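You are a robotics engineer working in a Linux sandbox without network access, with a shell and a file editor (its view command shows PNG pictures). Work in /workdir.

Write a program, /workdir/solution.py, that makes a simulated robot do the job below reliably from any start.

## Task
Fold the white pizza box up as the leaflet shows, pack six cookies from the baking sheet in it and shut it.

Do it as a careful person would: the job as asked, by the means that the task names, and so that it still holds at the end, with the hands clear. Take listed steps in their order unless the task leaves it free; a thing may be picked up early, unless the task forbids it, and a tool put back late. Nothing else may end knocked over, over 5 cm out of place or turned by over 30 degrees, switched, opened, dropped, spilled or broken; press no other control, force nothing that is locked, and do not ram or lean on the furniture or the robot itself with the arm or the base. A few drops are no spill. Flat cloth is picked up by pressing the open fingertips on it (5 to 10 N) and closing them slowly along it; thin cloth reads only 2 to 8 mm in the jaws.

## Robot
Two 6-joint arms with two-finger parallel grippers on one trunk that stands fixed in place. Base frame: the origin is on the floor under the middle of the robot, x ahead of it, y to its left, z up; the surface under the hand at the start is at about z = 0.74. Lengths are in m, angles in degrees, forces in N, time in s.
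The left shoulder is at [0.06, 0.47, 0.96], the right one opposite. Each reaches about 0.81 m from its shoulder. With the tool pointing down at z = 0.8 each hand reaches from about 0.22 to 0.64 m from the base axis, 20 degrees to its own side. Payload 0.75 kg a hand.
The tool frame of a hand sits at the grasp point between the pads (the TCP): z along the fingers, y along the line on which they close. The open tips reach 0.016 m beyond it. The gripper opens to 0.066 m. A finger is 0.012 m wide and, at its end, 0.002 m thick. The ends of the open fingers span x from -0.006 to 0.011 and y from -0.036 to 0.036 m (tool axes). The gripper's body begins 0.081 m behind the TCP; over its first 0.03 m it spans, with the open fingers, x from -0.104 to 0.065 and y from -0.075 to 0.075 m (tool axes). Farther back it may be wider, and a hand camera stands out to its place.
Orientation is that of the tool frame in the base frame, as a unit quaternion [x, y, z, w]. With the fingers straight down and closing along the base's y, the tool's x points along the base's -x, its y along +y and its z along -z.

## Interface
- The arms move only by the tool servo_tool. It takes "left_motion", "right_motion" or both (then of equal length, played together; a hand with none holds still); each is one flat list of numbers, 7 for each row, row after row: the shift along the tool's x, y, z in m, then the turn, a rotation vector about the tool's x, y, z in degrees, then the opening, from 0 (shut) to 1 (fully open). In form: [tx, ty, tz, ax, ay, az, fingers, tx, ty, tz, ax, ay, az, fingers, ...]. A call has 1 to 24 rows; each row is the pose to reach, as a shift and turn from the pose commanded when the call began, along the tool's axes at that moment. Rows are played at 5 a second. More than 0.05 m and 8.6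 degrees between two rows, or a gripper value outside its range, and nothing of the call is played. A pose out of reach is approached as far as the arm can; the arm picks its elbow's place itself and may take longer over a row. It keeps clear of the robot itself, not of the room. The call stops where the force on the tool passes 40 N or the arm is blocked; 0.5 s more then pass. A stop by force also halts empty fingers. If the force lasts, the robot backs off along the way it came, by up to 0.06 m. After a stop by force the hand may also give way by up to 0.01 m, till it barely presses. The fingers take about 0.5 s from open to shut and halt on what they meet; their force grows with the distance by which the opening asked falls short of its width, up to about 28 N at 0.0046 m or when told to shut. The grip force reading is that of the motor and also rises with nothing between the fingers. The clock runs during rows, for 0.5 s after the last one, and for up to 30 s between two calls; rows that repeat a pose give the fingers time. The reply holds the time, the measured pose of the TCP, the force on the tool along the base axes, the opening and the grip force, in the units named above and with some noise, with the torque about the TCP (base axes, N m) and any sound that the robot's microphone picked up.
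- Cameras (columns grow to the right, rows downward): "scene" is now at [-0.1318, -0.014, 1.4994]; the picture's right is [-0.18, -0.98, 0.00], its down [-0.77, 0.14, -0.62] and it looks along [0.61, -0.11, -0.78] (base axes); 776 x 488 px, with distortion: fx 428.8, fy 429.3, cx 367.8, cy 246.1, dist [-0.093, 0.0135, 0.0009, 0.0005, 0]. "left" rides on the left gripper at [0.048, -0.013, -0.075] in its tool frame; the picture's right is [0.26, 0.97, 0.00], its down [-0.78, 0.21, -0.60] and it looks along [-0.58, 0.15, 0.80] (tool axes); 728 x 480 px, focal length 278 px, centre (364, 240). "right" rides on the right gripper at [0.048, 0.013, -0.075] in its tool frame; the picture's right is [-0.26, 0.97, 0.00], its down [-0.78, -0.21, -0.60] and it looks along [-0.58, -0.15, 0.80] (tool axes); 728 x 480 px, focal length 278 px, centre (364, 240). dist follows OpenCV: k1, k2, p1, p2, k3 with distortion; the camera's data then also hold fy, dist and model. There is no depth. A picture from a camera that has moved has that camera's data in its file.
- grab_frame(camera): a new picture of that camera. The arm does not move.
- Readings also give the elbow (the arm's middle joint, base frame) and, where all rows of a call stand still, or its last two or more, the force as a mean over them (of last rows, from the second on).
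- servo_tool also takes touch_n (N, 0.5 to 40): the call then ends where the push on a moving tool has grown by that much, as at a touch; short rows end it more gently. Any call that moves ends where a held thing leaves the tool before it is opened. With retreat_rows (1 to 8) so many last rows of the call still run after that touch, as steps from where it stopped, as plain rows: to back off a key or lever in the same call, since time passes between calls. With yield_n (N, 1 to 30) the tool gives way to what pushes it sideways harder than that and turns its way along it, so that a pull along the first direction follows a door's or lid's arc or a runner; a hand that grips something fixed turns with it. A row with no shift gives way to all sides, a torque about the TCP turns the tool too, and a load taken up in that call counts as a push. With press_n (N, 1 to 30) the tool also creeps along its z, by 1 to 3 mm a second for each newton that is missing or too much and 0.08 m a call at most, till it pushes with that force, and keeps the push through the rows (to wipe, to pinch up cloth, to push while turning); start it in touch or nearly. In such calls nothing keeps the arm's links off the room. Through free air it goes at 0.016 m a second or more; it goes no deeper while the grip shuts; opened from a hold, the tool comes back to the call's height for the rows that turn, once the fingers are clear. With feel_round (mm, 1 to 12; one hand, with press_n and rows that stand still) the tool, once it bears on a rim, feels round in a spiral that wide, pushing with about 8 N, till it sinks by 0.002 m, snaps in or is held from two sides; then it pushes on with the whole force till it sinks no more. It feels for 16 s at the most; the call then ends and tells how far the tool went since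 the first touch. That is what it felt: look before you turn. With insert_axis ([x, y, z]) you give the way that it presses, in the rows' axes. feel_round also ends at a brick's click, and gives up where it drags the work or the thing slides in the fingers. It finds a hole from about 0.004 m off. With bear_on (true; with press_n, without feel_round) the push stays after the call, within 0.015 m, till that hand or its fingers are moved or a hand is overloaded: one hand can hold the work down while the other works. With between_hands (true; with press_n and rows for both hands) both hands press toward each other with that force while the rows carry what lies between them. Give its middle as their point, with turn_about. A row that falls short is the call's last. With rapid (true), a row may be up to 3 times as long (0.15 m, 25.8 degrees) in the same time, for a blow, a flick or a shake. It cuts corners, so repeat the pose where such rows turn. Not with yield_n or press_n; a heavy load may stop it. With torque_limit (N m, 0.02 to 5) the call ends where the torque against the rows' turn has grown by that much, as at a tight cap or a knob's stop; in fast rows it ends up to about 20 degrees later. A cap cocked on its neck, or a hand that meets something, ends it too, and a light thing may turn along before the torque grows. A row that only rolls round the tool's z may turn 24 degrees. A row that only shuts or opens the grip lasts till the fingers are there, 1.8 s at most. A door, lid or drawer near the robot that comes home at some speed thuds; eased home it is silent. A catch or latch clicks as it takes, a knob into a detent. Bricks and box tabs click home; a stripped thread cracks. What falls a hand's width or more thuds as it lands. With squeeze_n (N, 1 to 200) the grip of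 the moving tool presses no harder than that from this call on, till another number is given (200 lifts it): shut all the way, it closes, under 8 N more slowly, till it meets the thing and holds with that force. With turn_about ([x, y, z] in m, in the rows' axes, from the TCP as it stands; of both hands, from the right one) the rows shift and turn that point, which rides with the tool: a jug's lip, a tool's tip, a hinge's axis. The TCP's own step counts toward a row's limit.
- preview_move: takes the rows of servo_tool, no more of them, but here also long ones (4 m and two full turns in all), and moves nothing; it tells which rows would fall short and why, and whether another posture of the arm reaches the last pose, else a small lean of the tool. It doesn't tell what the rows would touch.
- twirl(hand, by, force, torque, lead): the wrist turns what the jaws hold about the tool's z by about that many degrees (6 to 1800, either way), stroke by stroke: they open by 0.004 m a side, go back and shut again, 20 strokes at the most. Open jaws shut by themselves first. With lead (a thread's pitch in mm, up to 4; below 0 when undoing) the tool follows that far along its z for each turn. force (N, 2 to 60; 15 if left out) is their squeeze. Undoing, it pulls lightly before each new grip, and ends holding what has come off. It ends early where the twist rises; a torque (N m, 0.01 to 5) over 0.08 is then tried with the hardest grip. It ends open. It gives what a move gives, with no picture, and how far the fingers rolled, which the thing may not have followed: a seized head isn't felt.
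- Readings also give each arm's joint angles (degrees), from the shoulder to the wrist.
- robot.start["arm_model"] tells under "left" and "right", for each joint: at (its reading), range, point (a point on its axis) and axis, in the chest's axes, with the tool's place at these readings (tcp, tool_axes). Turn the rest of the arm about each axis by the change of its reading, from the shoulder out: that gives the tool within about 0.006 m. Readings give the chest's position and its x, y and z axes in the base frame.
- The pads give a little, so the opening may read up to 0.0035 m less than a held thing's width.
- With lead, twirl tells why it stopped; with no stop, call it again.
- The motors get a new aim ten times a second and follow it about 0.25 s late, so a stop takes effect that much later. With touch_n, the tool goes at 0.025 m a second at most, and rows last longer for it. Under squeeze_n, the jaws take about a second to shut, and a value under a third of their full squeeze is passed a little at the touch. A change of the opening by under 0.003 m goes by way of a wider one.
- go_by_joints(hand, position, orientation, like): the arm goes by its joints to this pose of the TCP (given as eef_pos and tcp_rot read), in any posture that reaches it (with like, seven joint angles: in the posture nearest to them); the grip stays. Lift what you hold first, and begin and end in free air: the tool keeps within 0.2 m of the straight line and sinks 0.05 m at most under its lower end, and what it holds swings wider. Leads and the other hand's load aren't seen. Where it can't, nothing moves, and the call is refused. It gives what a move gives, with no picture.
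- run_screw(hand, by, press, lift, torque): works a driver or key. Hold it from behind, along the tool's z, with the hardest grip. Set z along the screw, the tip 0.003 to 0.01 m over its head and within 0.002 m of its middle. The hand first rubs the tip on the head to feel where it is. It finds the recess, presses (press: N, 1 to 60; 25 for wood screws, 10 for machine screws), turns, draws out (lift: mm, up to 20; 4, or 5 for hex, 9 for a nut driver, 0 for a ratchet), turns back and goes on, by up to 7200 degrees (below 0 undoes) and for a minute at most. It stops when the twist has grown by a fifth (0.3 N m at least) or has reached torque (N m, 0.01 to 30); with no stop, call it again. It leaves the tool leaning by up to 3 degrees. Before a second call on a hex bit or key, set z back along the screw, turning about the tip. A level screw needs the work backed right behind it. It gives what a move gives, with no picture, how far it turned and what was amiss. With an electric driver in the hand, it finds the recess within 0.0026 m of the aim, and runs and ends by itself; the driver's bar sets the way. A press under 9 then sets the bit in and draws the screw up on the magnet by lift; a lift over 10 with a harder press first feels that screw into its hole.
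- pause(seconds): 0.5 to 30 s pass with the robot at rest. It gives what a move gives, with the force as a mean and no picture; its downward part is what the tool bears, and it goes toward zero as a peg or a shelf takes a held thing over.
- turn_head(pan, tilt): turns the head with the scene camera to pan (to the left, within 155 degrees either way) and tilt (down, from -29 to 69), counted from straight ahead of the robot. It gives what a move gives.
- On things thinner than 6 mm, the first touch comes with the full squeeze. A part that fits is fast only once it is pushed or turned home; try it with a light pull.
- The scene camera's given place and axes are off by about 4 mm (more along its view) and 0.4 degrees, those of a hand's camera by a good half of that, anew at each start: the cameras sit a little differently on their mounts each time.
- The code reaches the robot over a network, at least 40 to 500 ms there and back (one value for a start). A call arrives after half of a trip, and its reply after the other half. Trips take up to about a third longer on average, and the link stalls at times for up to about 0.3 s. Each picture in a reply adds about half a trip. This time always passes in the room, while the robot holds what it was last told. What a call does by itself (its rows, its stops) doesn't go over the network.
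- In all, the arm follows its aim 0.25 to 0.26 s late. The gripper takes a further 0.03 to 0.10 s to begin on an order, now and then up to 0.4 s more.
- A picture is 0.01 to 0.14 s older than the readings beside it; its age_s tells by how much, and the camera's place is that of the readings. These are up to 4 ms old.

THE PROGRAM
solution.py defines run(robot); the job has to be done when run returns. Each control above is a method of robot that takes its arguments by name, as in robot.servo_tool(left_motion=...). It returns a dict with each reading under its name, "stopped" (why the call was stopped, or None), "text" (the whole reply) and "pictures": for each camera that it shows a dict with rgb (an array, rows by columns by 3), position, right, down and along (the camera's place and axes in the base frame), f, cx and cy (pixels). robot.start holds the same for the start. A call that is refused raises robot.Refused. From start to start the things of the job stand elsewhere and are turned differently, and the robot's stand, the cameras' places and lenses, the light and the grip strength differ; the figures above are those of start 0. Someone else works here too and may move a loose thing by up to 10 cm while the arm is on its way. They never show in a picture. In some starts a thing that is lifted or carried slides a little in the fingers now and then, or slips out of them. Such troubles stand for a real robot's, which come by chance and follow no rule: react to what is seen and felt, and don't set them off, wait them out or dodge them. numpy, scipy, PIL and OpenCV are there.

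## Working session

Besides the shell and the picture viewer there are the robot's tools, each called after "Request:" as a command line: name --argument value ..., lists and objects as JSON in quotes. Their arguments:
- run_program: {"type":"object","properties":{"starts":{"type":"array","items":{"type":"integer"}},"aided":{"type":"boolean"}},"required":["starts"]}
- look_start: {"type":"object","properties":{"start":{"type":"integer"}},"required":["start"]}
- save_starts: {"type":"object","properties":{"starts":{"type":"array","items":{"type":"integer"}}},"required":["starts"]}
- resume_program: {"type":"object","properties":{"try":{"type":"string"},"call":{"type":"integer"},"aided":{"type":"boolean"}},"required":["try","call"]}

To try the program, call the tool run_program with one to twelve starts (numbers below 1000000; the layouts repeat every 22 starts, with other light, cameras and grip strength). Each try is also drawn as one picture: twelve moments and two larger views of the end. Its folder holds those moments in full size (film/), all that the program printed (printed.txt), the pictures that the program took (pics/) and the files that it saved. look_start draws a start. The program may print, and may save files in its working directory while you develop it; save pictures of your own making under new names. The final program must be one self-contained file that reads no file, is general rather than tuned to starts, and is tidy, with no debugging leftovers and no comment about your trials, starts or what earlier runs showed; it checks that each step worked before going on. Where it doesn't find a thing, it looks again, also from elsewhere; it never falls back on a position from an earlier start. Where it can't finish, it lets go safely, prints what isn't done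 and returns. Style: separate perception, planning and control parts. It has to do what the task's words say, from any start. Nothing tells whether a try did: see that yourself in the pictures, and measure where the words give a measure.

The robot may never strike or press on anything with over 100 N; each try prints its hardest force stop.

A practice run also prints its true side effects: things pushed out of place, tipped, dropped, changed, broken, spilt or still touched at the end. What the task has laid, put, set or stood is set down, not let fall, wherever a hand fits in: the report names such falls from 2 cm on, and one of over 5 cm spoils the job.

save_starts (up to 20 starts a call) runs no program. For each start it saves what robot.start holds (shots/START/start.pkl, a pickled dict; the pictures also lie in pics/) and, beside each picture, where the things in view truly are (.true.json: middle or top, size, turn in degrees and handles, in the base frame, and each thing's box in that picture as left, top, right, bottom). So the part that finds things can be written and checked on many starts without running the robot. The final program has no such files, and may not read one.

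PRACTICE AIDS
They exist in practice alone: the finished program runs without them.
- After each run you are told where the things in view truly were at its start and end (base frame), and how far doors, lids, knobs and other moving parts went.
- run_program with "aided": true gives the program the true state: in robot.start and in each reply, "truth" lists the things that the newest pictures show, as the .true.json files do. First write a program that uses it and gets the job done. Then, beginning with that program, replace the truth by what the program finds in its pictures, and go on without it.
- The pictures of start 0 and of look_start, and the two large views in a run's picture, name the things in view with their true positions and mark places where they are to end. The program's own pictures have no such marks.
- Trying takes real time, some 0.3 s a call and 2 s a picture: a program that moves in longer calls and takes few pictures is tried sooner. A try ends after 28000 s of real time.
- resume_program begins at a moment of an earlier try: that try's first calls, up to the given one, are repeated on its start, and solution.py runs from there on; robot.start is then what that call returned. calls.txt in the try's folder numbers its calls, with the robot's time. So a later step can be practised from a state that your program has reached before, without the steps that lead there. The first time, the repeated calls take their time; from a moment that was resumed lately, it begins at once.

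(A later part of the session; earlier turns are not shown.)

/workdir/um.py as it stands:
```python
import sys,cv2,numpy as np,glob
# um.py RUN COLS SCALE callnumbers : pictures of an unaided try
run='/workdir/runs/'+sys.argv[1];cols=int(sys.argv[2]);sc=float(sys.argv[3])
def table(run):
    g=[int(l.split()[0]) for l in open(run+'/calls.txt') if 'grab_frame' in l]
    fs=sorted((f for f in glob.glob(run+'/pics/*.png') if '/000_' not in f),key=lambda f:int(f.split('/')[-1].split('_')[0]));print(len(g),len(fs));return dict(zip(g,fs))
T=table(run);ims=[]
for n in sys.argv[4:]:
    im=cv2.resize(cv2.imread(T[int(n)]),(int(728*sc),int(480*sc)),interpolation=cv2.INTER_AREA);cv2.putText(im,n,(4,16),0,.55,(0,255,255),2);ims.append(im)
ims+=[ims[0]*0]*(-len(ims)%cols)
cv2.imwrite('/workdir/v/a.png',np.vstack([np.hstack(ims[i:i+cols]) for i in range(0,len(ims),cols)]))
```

View /workdir/v/a.png

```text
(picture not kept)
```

```bash
cd /workdir && cat src/d_planning.py
```

```text
# ============================================================================
# Planning
# ============================================================================
# Each `..._poses(box, option)` gives the poses of one manoeuvre; the Planner picks the option and the box's place.

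SENSES = (1, -1)
SIDES = ("right side", "left side")
SLOTS = [(-52, 32), (52, 32), (0, 56), (0, -6), (-52, -36), (52, -36)]      # the cookies' places in the box, mm


def upright(axes, sense):
    """Fingers down along these axes' z and closing along their x."""
    return axes @ tool_axes(-UP, vec(sense, 0, 0))


def outward(arm, point):
    return unit(vec(*(point - arm.joints.shoulder)[:2], 0))


def leaning_poses(arm, box, option):
    """Shut fingers at a point (mm on the box), leaning away from the shoulder to reach it."""
    point, lean, yaw = option
    tip = box.at(*point)
    pose = Pose(tip, turn(cross(outward(arm, tip), UP) * lean) @ box.axes @ rot_z(yaw) @ DOWN, 0)
    return [pose] if point[2] > 5 else [shifted(pose, UP * 0.06), pose._replace(press=15)]


class Lever:
    """Lifts a flap off the table: one finger pins the card inside the crease, the other squeezes
    the flap's free edge, and the hand rolls about the pinning finger."""

    def __init__(self, box, name, option):
        self.along, self.sense = option
        self.origin, self.axes = box.hinge(name)
        self.length = PANELS[name].length * MM
        self.angle = max(box.angles[name], 0)
        self.inset = self.rise = self.twist = 0.0
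        out, up = self.card(self.angle, self.length)
        self.inset = min(0.026, 0.063 + max(0, up - 0.012) * 0.12 - out)

    def card(self, angle, radius):
        """A point of the flap's underside, outward and upward from the pinning fingertip."""
        return (self.inset + radius * cos(angle) + HALF_CARD * sin(angle),
                radius * sin(angle) - HALF_CARD * (1 + cos(angle)))

    def pose(self, roll, width, above=0.0, inward=0.0):
        axes = upright(self.axes @ rot_y(-roll) @ rot_z(self.twist), self.sense)
        pin = vec(-self.inset - inward, self.along, self.rise + above + HALF_CARD + 2 * MM * max(0, sin(roll)))
        return Pose(self.origin + self.axes @ pin + axes[:, 1] * self.sense * (width / 2 + MM), axes, width, 0,
                    -self.sense * (width / 2 + 2 * MM))

    def width_at(self, angle, roll):
        out, up = self.card(angle, np.linspace(0, self.length, 193))
        height = up * cos(roll) - out * sin(roll)
        reach = out * cos(roll) + up * sin(roll) - np.maximum(0, height - 0.012) * 0.12
        return (reach[height >= 0].max() if (height >= 0).any() else reach[-1]) - 2 * MM

    def stroke(self, first_roll, peak, most_roll):
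        """Rolls of the hand and widths of the jaws that keep the edge at one spot of the finger."""
        out, up = self.card(self.angle, self.length)
        spot = max(0, up * cos(first_roll) - out * sin(first_roll)) if self.angle >= 2 else 0
        steps = []
        for angle in np.arange(self.angle, peak, 0.5):
            out, up = self.card(angle, self.length)
            roll = math.degrees(math.atan2(up, out) - math.asin(min(1, spot / math.hypot(out, up))))
            if steps and (roll > most_roll or angle - roll > 88):
                break
            steps.append((max(roll, first_roll) + 1e-4 * len(steps), self.width_at(angle, roll), angle))
        return np.array(steps).T

    def most_roll(self, arm, width, inward):
        angles = None
        for roll in range(0, 44, 2):
            angles, miss = arm.joints.inverse(*self.pose(roll, width, 0, inward)[:2], angles)
            _, shoulder, elbow, _, wrist, _ = angles - arm.errors[:6]
            if roll > 20 and (miss > 1e-4 or not 14 < wrist < 123 or elbow < 30 or shoulder > 67):
                return roll - 2
        return 42


def lever_poses(box, option):
    first, later = (Lever(box.bent({option[0]: angle}), option[0], option[1:]) for angle in (0, 38))
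    return ([first.pose(0, OPEN, 0.03), first.pose(-2.6, OPEN)._replace(press=15)]
            + [first.pose(roll, 0.055) for roll in (14, 21, 27, 33, 39)] + [later.pose(30, 0.03, 0, 4 * MM)])


def overbend_poses(box, option):
    """Pinch a half raised flap from its free edge and swing it well past upright."""
    name, start, peak, along, sense = option
    origin, axes = box.hinge(name)
    length, now = PANELS[name].length * MM, max(box.angles[name], start - 17)
    outset = 0.6 * length * (cos(now) - cos(start))

    def pose(angle, rise, opening):
        flap = axes @ rot_y(-angle)
        return Pose(origin + axes @ vec(outset, along, rise) + flap[:, 0] * (length - 0.019),
                    tool_axes(-flap[:, 0], flap[:, 2] * sense), opening)

    grip = pose(start, length * (sin(now) - sin(start)), 0.046)
    return [backed(grip, 0.03), grip] + [pose(angle, min(i, 2) * MM, 0)
                                         for i, angle in enumerate(np.linspace(start, peak, 9)) if i]


def flatten_poses(box, option):
    """Push an upright wing over by its top edge with the shut fingers, nearly flat onto the lid."""
    name, along, yaw = option
    origin, axes = box.hinge(name)
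    return [Pose(origin + axes @ vec(np.interp(angle, [90, 120, 150], [0, 3.5, 7]) * MM, along,
                                     HALF_CARD * abs(cos(angle)))
                 + (axes @ rot_y(-angle))[:, 0] * PANELS[name].length * MM, axes @ rot_z(yaw) @ DOWN, 0,
                 np.interp(angle, [85, 105, 130, 155], [5, 9, 9, 4]), 0)
            for angle in np.linspace(box.angles[name], 163, 13)]


def ear_angles(box, name):
    """An ear swings well past square; a front ear has to spring back far enough to lie against the front wall."""
    return np.linspace(box.angles[name], 165 if "back" in name else 151, 9)


def ear_poses(box, option):
    """Pinch an ear from above and swing it in."""
    name, sense = option
    origin, axes = box.bent({PANELS[name].parent: 86}).hinge(name)
    up = axes[:, 1] * np.sign(axes[2, 1])
    ears = [axes @ rot_y(-angle) for angle in ear_angles(box, name)]
    poses = [Pose(origin + ear[:, 0] * 0.044 + up * 0.009, tool_axes(-up, ear[:, 2] * sense), 0) for ear in ears]
    return [backed(poses[0], 0.031, opening=0.035), poses[0]._replace(opening=0.035)] + poses[1:]


def wall_poses(box, option):
    """Pinch a side wall from above: `along` is toward the lid, `tip_in` and `tip_back` lean the hand."""
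    name, along, sense, tip_in, tip_back = option
    origin, axes = box.hinge(name)
    toward_lid = np.sign(axes[:, 1] @ box.axes[:, 1])
    outset = 0 if tip_in else 0.028 * cos(box.angles[name])
    grip = Pose(origin + axes @ vec(outset, along * toward_lid, 0.022 if tip_in else 0.027),
                upright(axes @ rot_y(tip_in) @ rot_x(-tip_back * toward_lid), sense), 0.05,
                10 if tip_back else None)
    return [backed(grip, 0.04, press=None), grip]


def front_pose(box, point, lean, width, along, sense, sideways=0):
    """The inner fingertip at `point` (inward and up from the front crease), the other `width` outside it."""
    origin, axes = box.hinge("front")
    tool = upright(axes @ rot_y(lean) @ rot_x(sideways), sense)
    return Pose(origin + axes @ vec(-point[0], along, point[1]) + tool[:, 1] * sense * (width / 2 + MM), tool, width)


def scoop_poses(box, option):
    """Slip one finger under the lifted front of the blank and raise it."""
    peak, along, sense = option
    points = [(-125, 30), (-122, 4), (-87, 4)] + [(-87 * cos(a) - 3 * sin(a), max(4, 87 * sin(a) - 3 * cos(a)))
                                                  for a in np.linspace(10, peak, 7)]
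    poses = [front_pose(box, vec(*point) * MM, 44, -2 * MM, along, sense) for point in points]
    return [shifted(pose, -pose.axes[:, 1] * sense * 0.034, opening=OPEN) for pose in poses]


def on_inner_wall(front, bend, radius):
    """A point of the inner wall's outer face, when it is bent by `bend` against the front wall."""
    return sum(length * MM * vec(-cos(angle), sin(angle)) for length, angle in (
        (48.2, front), (6.9, front + min(bend * 0.85, 90)), (radius, front + bend), (1.5, front + bend - 90)))


# The roll of the inner wall: its bend, where the finger bears on it (mm), and the hand's lean.
ROLL = [(0, 36, 35), (22, 35, 33), (45, 33, 30), (68, 32, 27), (90, 32, 24), (105, 31, 21), (120, 30, 18),
        (135, 29, 13), (150, 28, 7)]


def roll_poses(box, option):
    """One finger stands the front up and rolls the inner wall over, while the other comes to back the front wall.

    A wall that has been rolled before is stood up by the outer finger, so that it passes over the ears.
    The last four poses take the wall low down, where the fingers can slide its tabs over the bottom to their slots.
    """
    last_lean, along, sense, sideways = option
    front, bent = box.angles["front"], box.angles["rim"] + box.angles["inner"]

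    def pose(point, lean, width):
        return front_pose(box, point, lean, width, along, sense, sideways)

    squeeze = [pose(vec(x, z) * MM, last_lean - 2, width * MM)
               for x, z, width in ((30, 20, 30), (30, 9, 30), (16, 9, 14), (8, 10, 6))]
    if bent > 150 and front > 80:
        return [pose(vec(0.035, 0.075), last_lean, 0.05), pose(vec(0.035, 0.02), last_lean, 0.05)] + squeeze
    if bent < 60:
        edge = on_inner_wall(front, bent, 47)
        poses = [pose(edge + vec(-14, -4) * MM, 40, 0.012), pose(edge + vec(-12, -18) * MM, 40, 0.012),
                 pose(on_inner_wall(front + 4, bent, 38), 40, 0.012),
                 pose(on_inner_wall((front + 90) / 2, bent, 38), 38, 0.012)]
    else:
        poses = []
        for angle in np.linspace(front - 8, 90, 4):
            outside = 3 + 50 * cos(angle) - (50 * sin(angle) - 20) * cos(max(65, angle)) / sin(max(65, angle))
            poses.append(pose(vec(68 * cos(25) - outside, 68 * sin(25) + 20) * MM, 25, OPEN))
        point = on_inner_wall(90, bent, 31)
        poses = [backed(poses[0], 0.05), *poses, pose(point, 21, point[0] / cos(21) + 0.005)]
    for bend, radius, lean in ROLL:
        if bent < 60 or bend > min(bent, 130):
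            point, lean = on_inner_wall(90, max(bend, bent), radius), max(lean, last_lean)
            tight = (point[0] + HALF_CARD) / cos(lean) + np.interp(bend, [105, 150], [14, 3]) * MM
            poses.append(pose(point, lean, 0.03 if bend < 10 else 0.06 if bend <= 90 else tight))
    return poses + squeeze


def lock_poses(box, option):
    """Press on the rim of the rolled wall, so that its tabs go home."""
    along, lean, sideways, sense = option
    origin, axes = box.hinge("front")
    pose = Pose(origin + axes @ vec(-0.006, along, 0.051),
                axes @ rot_y(-lean) @ rot_x(sideways) @ tool_axes(-UP, vec(0, sense, 0)), 0)
    return [shifted(pose, UP * 0.02), pose._replace(press=10, lever=0)]


def cookie_poses(arm, top, option):
    lean, yaw, flip = option
    x, y, _ = outward(arm, top)
    axes = rot_z(math.degrees(math.atan2(y, x)) + yaw) @ rot_y(-lean) @ rot_z(flip) @ DOWN
    grip = Pose(top + UP * (MM - COOKIE_HEIGHT / 2) + axes[:, 2] * 0.006, axes, 0.054)
    return [shifted(grip, UP * 0.065), grip]


def tray_balls(box, cookies):
    """The tray's walls and these cookies, as points that a finger may come fairly close to."""
    line = np.linspace(-95, 95, 25)
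    plan = [point for u in line for point in [(96, u), (-96, u), (u, -95), (u, -101)] + [(u, 98)] * int(abs(u) > 38)]
    points = [box.middle + np.array([(x, y, z) for x, y in plan for z in (30, 47)]) @ box.axes.T * MM]
    ring = np.radians(np.arange(0, 360, 20))
    points += [top + np.c_[np.cos(ring), np.sin(ring), np.full(18, -0.2)] * 0.021 for top in cookies]
    points = np.concatenate(points)
    return np.c_[points, np.full(len(points), -0.006)][None]


def slot_tops(box):
    return [box.at(x, y, 1.5) + UP * COOKIE_HEIGHT for x, y in SLOTS]


def anchor_poses(box, option):
    """Hold the tray down by the front wall's rim."""
    lean, sideways, x = option
    pose = Pose(box.at(x, -99 + 5.5 * cos(lean), 49.7 + 5.5 * sin(lean)),
                box.axes @ rot_y(sideways) @ rot_x(lean) @ rot_z(-90) @ DOWN, 0)
    return [shifted(pose, UP * 0.02), pose._replace(press=10, lever=0)]


def on_lid(box, back, slope, x, reach, z):
    return box.bent({"back": back, "lid": slope - back}).point("lid", x, 150 + reach, z)


def raise_lid_poses(box, option):
    """Pinch the near wing and swing the lid up."""
    lean, sense = option
    back, first = box.angles["back"], box.angles["back"] + box.angles["lid"]
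    poses = [Pose(on_lid(box, back + (slope - first) * 0.75, slope, 92, 115, 27),
                  upright(box.axes @ rot_x(np.interp(slope, [0, 45, 100], [0, lean * 0.8, lean])), sense), 0)
             for slope in np.linspace(first, lean + 50, 9)]
    return [backed(poses[0], 0.029, opening=0.04), poses[0]._replace(opening=0.04)] + poses[1:]


def sweep_stages(box):
    """The back wall's angle, the lid's slope, and how far from its crease the lid is pushed (mm).

    A lid that has been bent before is pushed near its crease, or its wings would come down on the back ears.
    """
    back, lid = box.angles["back"], box.angles["lid"]
    if lid > 30:
        return [(angle, angle + min(72, lid + 0.3 * max(0, angle - back)), 12)
                for angle in np.linspace(back - 12, 89, 13)]
    return [(min(88, slope - lid), slope, np.interp(slope, [60, 125], [170, 105]))
            for slope in np.r_[np.linspace(back + lid - 5, 138, 10), 145, 152, 159]]


def sweep_poses(box, option):
    """Push the half raised lid over the tray from behind, with the shut fingers, till it stands ajar."""
    lean, yaw = option
    axes, poses = box.axes @ rot_x(-lean) @ rot_z(yaw) @ DOWN, []
    for back, slope, reach in sweep_stages(box):
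        behind = 1.5 + np.interp(slope, [90, 170], [5, 2]) + 22 * math.tan(math.radians(max(0, 115 - lean - slope)))
        poses.append(Pose(on_lid(box, back, slope, -40, reach, -behind), axes, 0))
    return [shifted(poses[0], box.axes @ vec(0, 0.03, 0.02))] + poses


def backstop_poses(box, option):
    """Stand both open fingers behind the top of the back wall."""
    lean, x, yaw = option
    axes = box.axes @ rot_x(-lean) @ rot_z(yaw) @ DOWN
    return [Pose(box.at(x, y, z), axes, 0.06) for y, z in ((140, 50), (135, 33), (108, 35 + lean / 4))]


def tuck_poses(box, option):
    """One finger bears on the lid while the other, on the flap's face, steers the flap in behind the front wall."""
    lean, sideways, x, sense = option
    axes = rot_y(sideways) @ rot_x(lean) @ tool_axes(-UP, vec(0, sense, 0))
    loose, slant = min(box.angles["flap"], 80), axes[1:, 1] * sense
    narrow = min(60, 30 * sin(loose) / (slant @ vec(sin(18), cos(18))))
    first = max(19, 180 - box.angles["back"] - box.angles["lid"])
    poses = []
    for ajar, flap, ahead, above in [(first, loose, 3, 35), (19, loose, 3, 0), (18.5, (loose + 108) / 2, 0, 0),
                                     (17, 108, 0, 0), (12, 108, 0, 0), (9, 106, 0, 0), (8.5, 106, 16, 0),
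< truncated 41 characters >106, 30, 0), (3.5, 106, 32, 0), (-0.7, 106, 32, 0)]:
        span = min(68, narrow + ahead * (ahead > 3))
        forward, top = vec(-cos(ajar), sin(ajar)), vec(sin(ajar), cos(ajar))
        face = forward * sin(flap) + top * cos(flap)
        outer = np.linalg.solve([top, face], [1.5 + 5 * abs(sin(sideways)) - span * top @ slant, 1.5])
        middle = vec(101.5, 48.5) + (192.5 + ahead) * forward + outer + above * top + span * slant / 2
        poses.append(Pose(box.at(x, *middle), box.axes @ axes, (span - 2) * MM))
    return poses


class Plan(namedtuple("Plan", "cost arm build option")):
    def poses(self, box):
        return self.build(box, self.option)

    def body(self, box, index=-1):
        pose = self.poses(box)[index]
        return self.arm.body(self.arm.joints.inverse(pose.tip, pose.axes)[0], 0)


def gap_between(body, other):
    gaps = [np.linalg.norm(ours[:, None, :3] - theirs[:, :3], axis=2) - ours[:, None, 3] - theirs[:, 3]
            for ours, theirs in zip(body, other)]
    return min(gap.min() for gap in gaps)


def cheapest(plans):
    return min(plans, key=lambda plan: plan.cost)


class Planner:
    """Chooses among the ways to do a manoeuvre by their strain: under 10 is easy, from 100 on out of reach."""

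    def __init__(self, table, left, right):
        self.table, self.left, self.right = table, left, right

    def strain(self, arm, poses, obstacle=None, bound=math.inf, among_things=False):
        postures, angles, cost = [], None, 0
        for pose in poses:
            angles, miss = arm.joints.inverse(pose.tip, pose.axes, angles)
            if miss > MM:
                return 100 + miss * 1e3
            _, shoulder, elbow, _, wrist, spin = angles - arm.errors[:6]
            cost = max(cost, 0.02 * abs(spin) + max(0, abs(spin) - 140) + 5 * max(0, wrist - 120)
                       + 3 * (max(0, 16 - wrist) + max(0, 32 - elbow) + max(0, shoulder - 66)))
            if cost >= bound:
                return cost
            postures.append(angles)
        worst = 0
        for pose, angles in zip(poses, postures):
            body = arm.body(angles, 0.05 if pose.opening is None else pose.opening)
            worst = max(worst, -2e3 * self.clearance(body, pose, obstacle, among_things))
            if cost + worst >= bound:
                break
        return cost + worst

    def clearance(self, body, pose, obstacle, among_things):
        true = body[0]
        radius, height = true[:, 3], true[:, 2] - TABLE
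        low = body[..., 2] - body[..., 3] < PLATE_TOP + 0.03
        bulk = body[..., 3] + 0.02 * (np.arange(len(true)) == BLOCK_END)
        gaps = [(height - radius)[8:].min() - 0.028,
                (body[..., 0] - bulk - PLATE_EDGE + MM)[low].min(initial=1),
                (self.table.distance("standing", true) + 0.3 * height - radius)[height < 0.3].min(initial=1) + 0.01]
        if not among_things:
            beside = np.maximum(0, self.table.distance("things", true) + 0.008)
            gaps.append((np.hypot(beside, np.maximum(0, height - 0.022)) - radius).min())
        if pose.press:
            gaps.append(self.table.distance("edge", true[[0, 4]]).min() - 0.012)
        if obstacle is not None:
            gaps.append(gap_between(body, obstacle) - 0.012)
        return min(gaps)

    def choose(self, arm, box, build, options, obstacle=None, step=0.7, among_things=False):
        """The least strained option; each later one counts `step` more."""
        best, bound = None, math.inf
        for rank, option in enumerate(options):
            if rank * step >= bound:
                break
            cost = self.strain(arm, build(box, option), obstacle, bound - rank * step, among_things)
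            if cost + rank * step < bound:
                best, bound = Plan(cost, arm, build, option), cost + rank * step
        return best

    def either_arm(self, plan_for):
        plan = plan_for(self.right)
        return plan if plan.cost < 8 else cheapest([plan, plan_for(self.left)])

    def leaning(self, arm, box, points, yaws, least=0):
        options = [(point, lean, yaw) for lean in range(least, 46, 5) for point in points for yaw in yaws]
        return self.choose(arm, box, functools.partial(leaning_poses, arm), options, step=0.2)

    def pin(self, arm, box, y):
        return self.leaning(arm, box, [(x, y, 1.5) for x in (0, 40, -40)], (180, 0, 90, -90))

    def lever(self, box, name):
        spots = (0, 0.02, -0.02, 0.04, -0.04) + ((0.052, -0.052) if "wing" in name else (0.06, -0.06))
        options = list(itertools.product([name], spots, SENSES))
        return self.either_arm(lambda arm: self.choose(arm, box, lever_poses, options))

    def overbend(self, box, name, quick=False):
        now = box.angles[name]
        starts = {max(now, start) for start in ((66,) if quick else (58, 66, 74, 82, 90))}
        peaks = range(140 if name in SIDES else 126 if name == "flap" else 136, 115, -5)[:1 if quick else None]
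        options = sorted(itertools.product([name], starts, peaks, (0, 0.03, -0.03, 0.055, -0.055), SENSES),
                         key=lambda o: 0.8 * max(0, o[1] - 17 - now) + 0.15 * o[1] - o[2] + 40 * abs(o[3]))
        return self.either_arm(lambda arm: self.choose(arm, box, overbend_poses, options, step=0.08))

    def flatten(self, box, name):
        options = list(itertools.product([name], (0, 0.03, -0.03), (0, 180)))
        return self.either_arm(lambda arm: self.choose(arm, box, flatten_poses, options))

    def ear(self, box, name):
        def plan_for(arm):
            return self.choose(arm, box, ear_poses, [(name, sense) for sense in SENSES])
        return plan_for(self.right) if "back" in name else self.either_arm(plan_for)

    def scoop(self, box):
        """The right hand lifts the blank by a side wall, and the left scoops the front up."""
        lifts = [("right side", along, sense, tip_in, 0) for tip_in in (3, 10) for along in (0.06, 0.04)
                 for sense in SENSES]
        lift = self.choose(self.right, box, wall_poses, lifts)
        options = list(itertools.product((96, 85, 75), (0.04, 0.02), SENSES))
        return lift, self.choose(self.left, box, scoop_poses, options, lift.body(box))

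    def roll(self, box, quick=False):
        """The right hand holds a side wall down, the left rolls the front, and the right then locks it."""
        def awkward(option):
            return 2.5 * option[0] - 0.3 * option[3] + 30 * (0.05 - option[1])

        options = sorted(itertools.product((0, 4, 8), (0.05, 0.02), SENSES, (0, -15, -30, -42)), key=awkward)
        holds = [self.choose(self.right, box, wall_poses, [(name, along, sense, -3, lean)])
                 for name in SIDES for along, lean in ((0.055, 25), (0.03, 20)) for sense in SENSES]
        holds = [hold for hold in holds if hold.cost < 15] or [cheapest(holds)]
        best = None
        for rank, hold in enumerate(holds[:2] if quick else holds):
            if best is None or best[0] > 0.7 * rank + 5:
                roll = self.choose(self.left, box, roll_poses, options[:12] if quick else options, hold.body(box), 0.4)
                roll = roll._replace(cost=roll.cost + awkward(roll.option))
                lock = self.lock(box, roll.body(box))
                cost = hold.cost + roll.cost + lock.cost + 0.7 * rank
                best = (cost, hold, roll, lock) if best is None or cost < best[0] else best
        return best[1:]

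    def lock(self, box, obstacle):
        options = [(along, lean, sideways, sense) for lean in (20, 30)
                   for along, sideways in ((-0.08, 25), (-0.08, 35), (-0.08, 15)) for sense in SENSES]
        return self.choose(self.right, box, lock_poses, options, obstacle)

    def cookie(self, arm, top, obstacle, leans, flips=(180, 0)):
        options = [(lean, yaw, flip) for lean in leans for yaw in (0, 20, -20, 45, -45, 70, -70, 90, -90)
                   if lean == 0 or abs(yaw) < 50 for flip in (flips if lean else (180, 0))]
        return self.choose(arm, top, functools.partial(cookie_poses, arm), options, obstacle, 0.05, True)

    def within_reach(self, plan, top):
        """The hand leans a little more for a cookie that lies farther off than it was planned for."""
        if self.strain(plan.arm, plan.poses(top), among_things=True) < 30:
            return plan
        lean, *rest = plan.option
        options = [(lean + more, *rest) for more in (0, 5, 10)]
        return self.choose(plan.arm, top, plan.build, options, step=10, among_things=True)

    def both_places(self, arm, first, second, walls):
        """Plans for two places of one cookie, with leans so alike that it stays nearly level."""
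        plan = self.cookie(arm, first, walls, range(0, 36, 5))
        lean, _, flip = plan.option
        leans = range(max(0, lean - 15), lean + 16, 5)
        return plan, self.cookie(arm, second, walls, leans, [flip] if lean else [180, 0])

    def transfer(self, ways, walls):
        """The best of these ways (a cost, an arm, a cookie and its goal), with the plans to take it and put it down."""
        best, bound = None, math.inf
        for (extra, arm, top, goal), order in itertools.product(ways, (-1, 1)):
            if bound > extra + 5:
                take, put = self.both_places(arm, *(top, goal)[::order], walls)[::order]
                if extra + put.cost + take.cost < bound:
                    best, bound = (take, top, put, goal), extra + put.cost + take.cost
        return best

    def packing_cost(self, box):
        """How hard the first and the farthest places in the tray are for the left hand, or else for the right."""
        tops, cost = slot_tops(box), 0
        for i in (0, 2, 4):
            obstacle = tray_balls(box, tops[:i])
            by_left = self.cookie(self.left, tops[i], obstacle, range(0, 31, 10)).cost
            if by_left > 6:
                by_left = min(by_left, 4 + self.cookie(self.right, tops[i], obstacle, range(0, 31, 10)).cost)
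            cost += by_left
        return cost

    def anchor(self, box):
        return self.choose(self.left, box, anchor_poses, list(itertools.product((35, 42), (0, 15), (0, 30))))

    def raise_lid(self, box, obstacle):
        options = list(itertools.product((45, 38, 30, 22), SENSES))
        return self.choose(self.right, box, raise_lid_poses, options, obstacle)

    def sweep(self, box):
        options = list(itertools.product((38, 30, 22, 15), (90, -90, 180, 0)))
        return self.choose(self.right, box, sweep_poses, options)

    def backstop(self, box, obstacle):
        options = list(itertools.product((10, 20, 30), (0, 25), (90, -90)))
        return self.choose(self.right, box, backstop_poses, options, obstacle)

    def tuck(self, box, obstacle):
        options = [(lean, sideways, x, sense) for lean, sideways in ((12, 0), (16, 0), (16, 12), (20, 12), (20, 24))
                   for x in (25, 50) for sense in SENSES]
        return self.choose(self.left, box, tuck_poses, options, obstacle, 0.3)

    def closing_cost(self, box):
        raised, ajar = box.bent({"back": 30, "lid": 4}), box.bent({"back": 90, "lid": 70})
        anchor, sweep = self.anchor(box), self.sweep(raised)
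        tuck = self.tuck(ajar, sweep.body(raised))
        plans = [anchor, self.raise_lid(box, anchor.body(box)), sweep, tuck, self.backstop(box, tuck.body(ajar, 3))]
        return sum(max(0, plan.cost - 3) for plan in plans)

    def carry(self, box, goal):
        """A grip on a side wall that works both here and at the goal."""
        def both_ends(start, option):
            return wall_poses(start, option) + wall_poses(goal, option)[::-1]

        options = [(name, along, sense, 0, 0) for along in (0, 0.03, -0.03, 0.06, -0.06)
                   for name in SIDES if box.angles[name] > 60 for sense in SENSES]
        plans = [self.either_arm(lambda arm: self.choose(arm, box, both_ends, options))] if options else []
        if goal.yaw == box.yaw and box.angles["front"] < 5 and not (plans and plans[0].cost < 8):
            plans.append(self.either_arm(lambda arm: self.drag(arm, box, goal)))
        return cheapest(plans)

    def drag(self, arm, box, goal):
        """With no wall to hold it by, the blank is slid along under the fingertips."""
        def both_ends(start, option):
            hover, down = leaning_poses(arm, start, option)
            return [hover, down, shifted(down, goal.middle - start.middle)]

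        options = [((0, y, 1.5), lean, yaw) for y in (80, 50) for lean in (0, 15) for yaw in (0, 180, 90)]
        return self.choose(arm, box, both_ends, options)

    def crowding(self, box):
        """A cost for coming near other things or hanging over the table's edge."""
        origins, axes = box.frames()
        points = np.einsum("nij,nj->ni", axes[EDGE_PANEL], EDGE_POINT) + origins[EDGE_PANEL]
        room = self.table.distance("things", points[points[:, 2] < TABLE + 0.035]).min()
        support = self.table.distance("edge", np.array([box.middle, box.at(0, 120, 0)])) + vec(0, 0.015)
        return 1e3 * (max(0, 0.006 - room) + 0.3 * max(0, 0.022 - room) + max(0, 0.075 - support.min()))

    def place(self, box, cost_at):
        """A nearby place where `cost_at` is low, with the plan to carry the box there; None if it is best left."""
        def detour(x, y, yaw):
            return 2 + 25 * math.hypot(x - box.x, y - box.y) + 0.04 * abs(yaw - box.yaw) + 0.1 * abs(yaw - 180)

        best, chosen, bound = None, box, cost_at(box) + self.crowding(box) - 5
        if bound < 8:
            return None
        turnable, tried = any(box.angles[name] > 60 for name in SIDES), set()
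        places = itertools.product(np.arange(0.31, 0.5, 0.03), box.y + np.arange(-0.21, 0.22, 0.03),
                                   [box.yaw, *range(150, 211, 10)] if turnable else [box.yaw])
        for _ in range(3):
            for cost, *place in sorted((detour(*place), *place) for place in places):
                goal, key = box.placed(*place), tuple(np.round(place, 3))
                cost += self.crowding(goal) if cost < bound else 0
                if cost >= bound or key in tried:
                    continue
                tried.add(key)
                cost += max(0, cost_at(goal) - 5)
                for slip in (0.012, -0.012):
                    if cost < bound:
                        cost += min(4, 0.3 * max(0, cost_at(box.placed(goal.x + slip, goal.y, goal.yaw)) - 5))
                if cost < bound:
                    carry = self.carry(box, goal)
                    cost += max(0, carry.cost - 5)
                    if cost < bound:
                        best, chosen, bound = carry, goal, cost
            steps = vec(-1, 0, 1)
            places = itertools.product(np.maximum(0.31, chosen.x + steps * 0.015), chosen.y + steps * 0.015,
                                       chosen.yaw + steps * 5 * turnable)
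        return best
```

```bash
cd /workdir && python3 um.py 068_start235 4 0.6 406 418 427 438 449 459 469 479 405 417 426 437 448 458 468 478
```

```text
203 203
```

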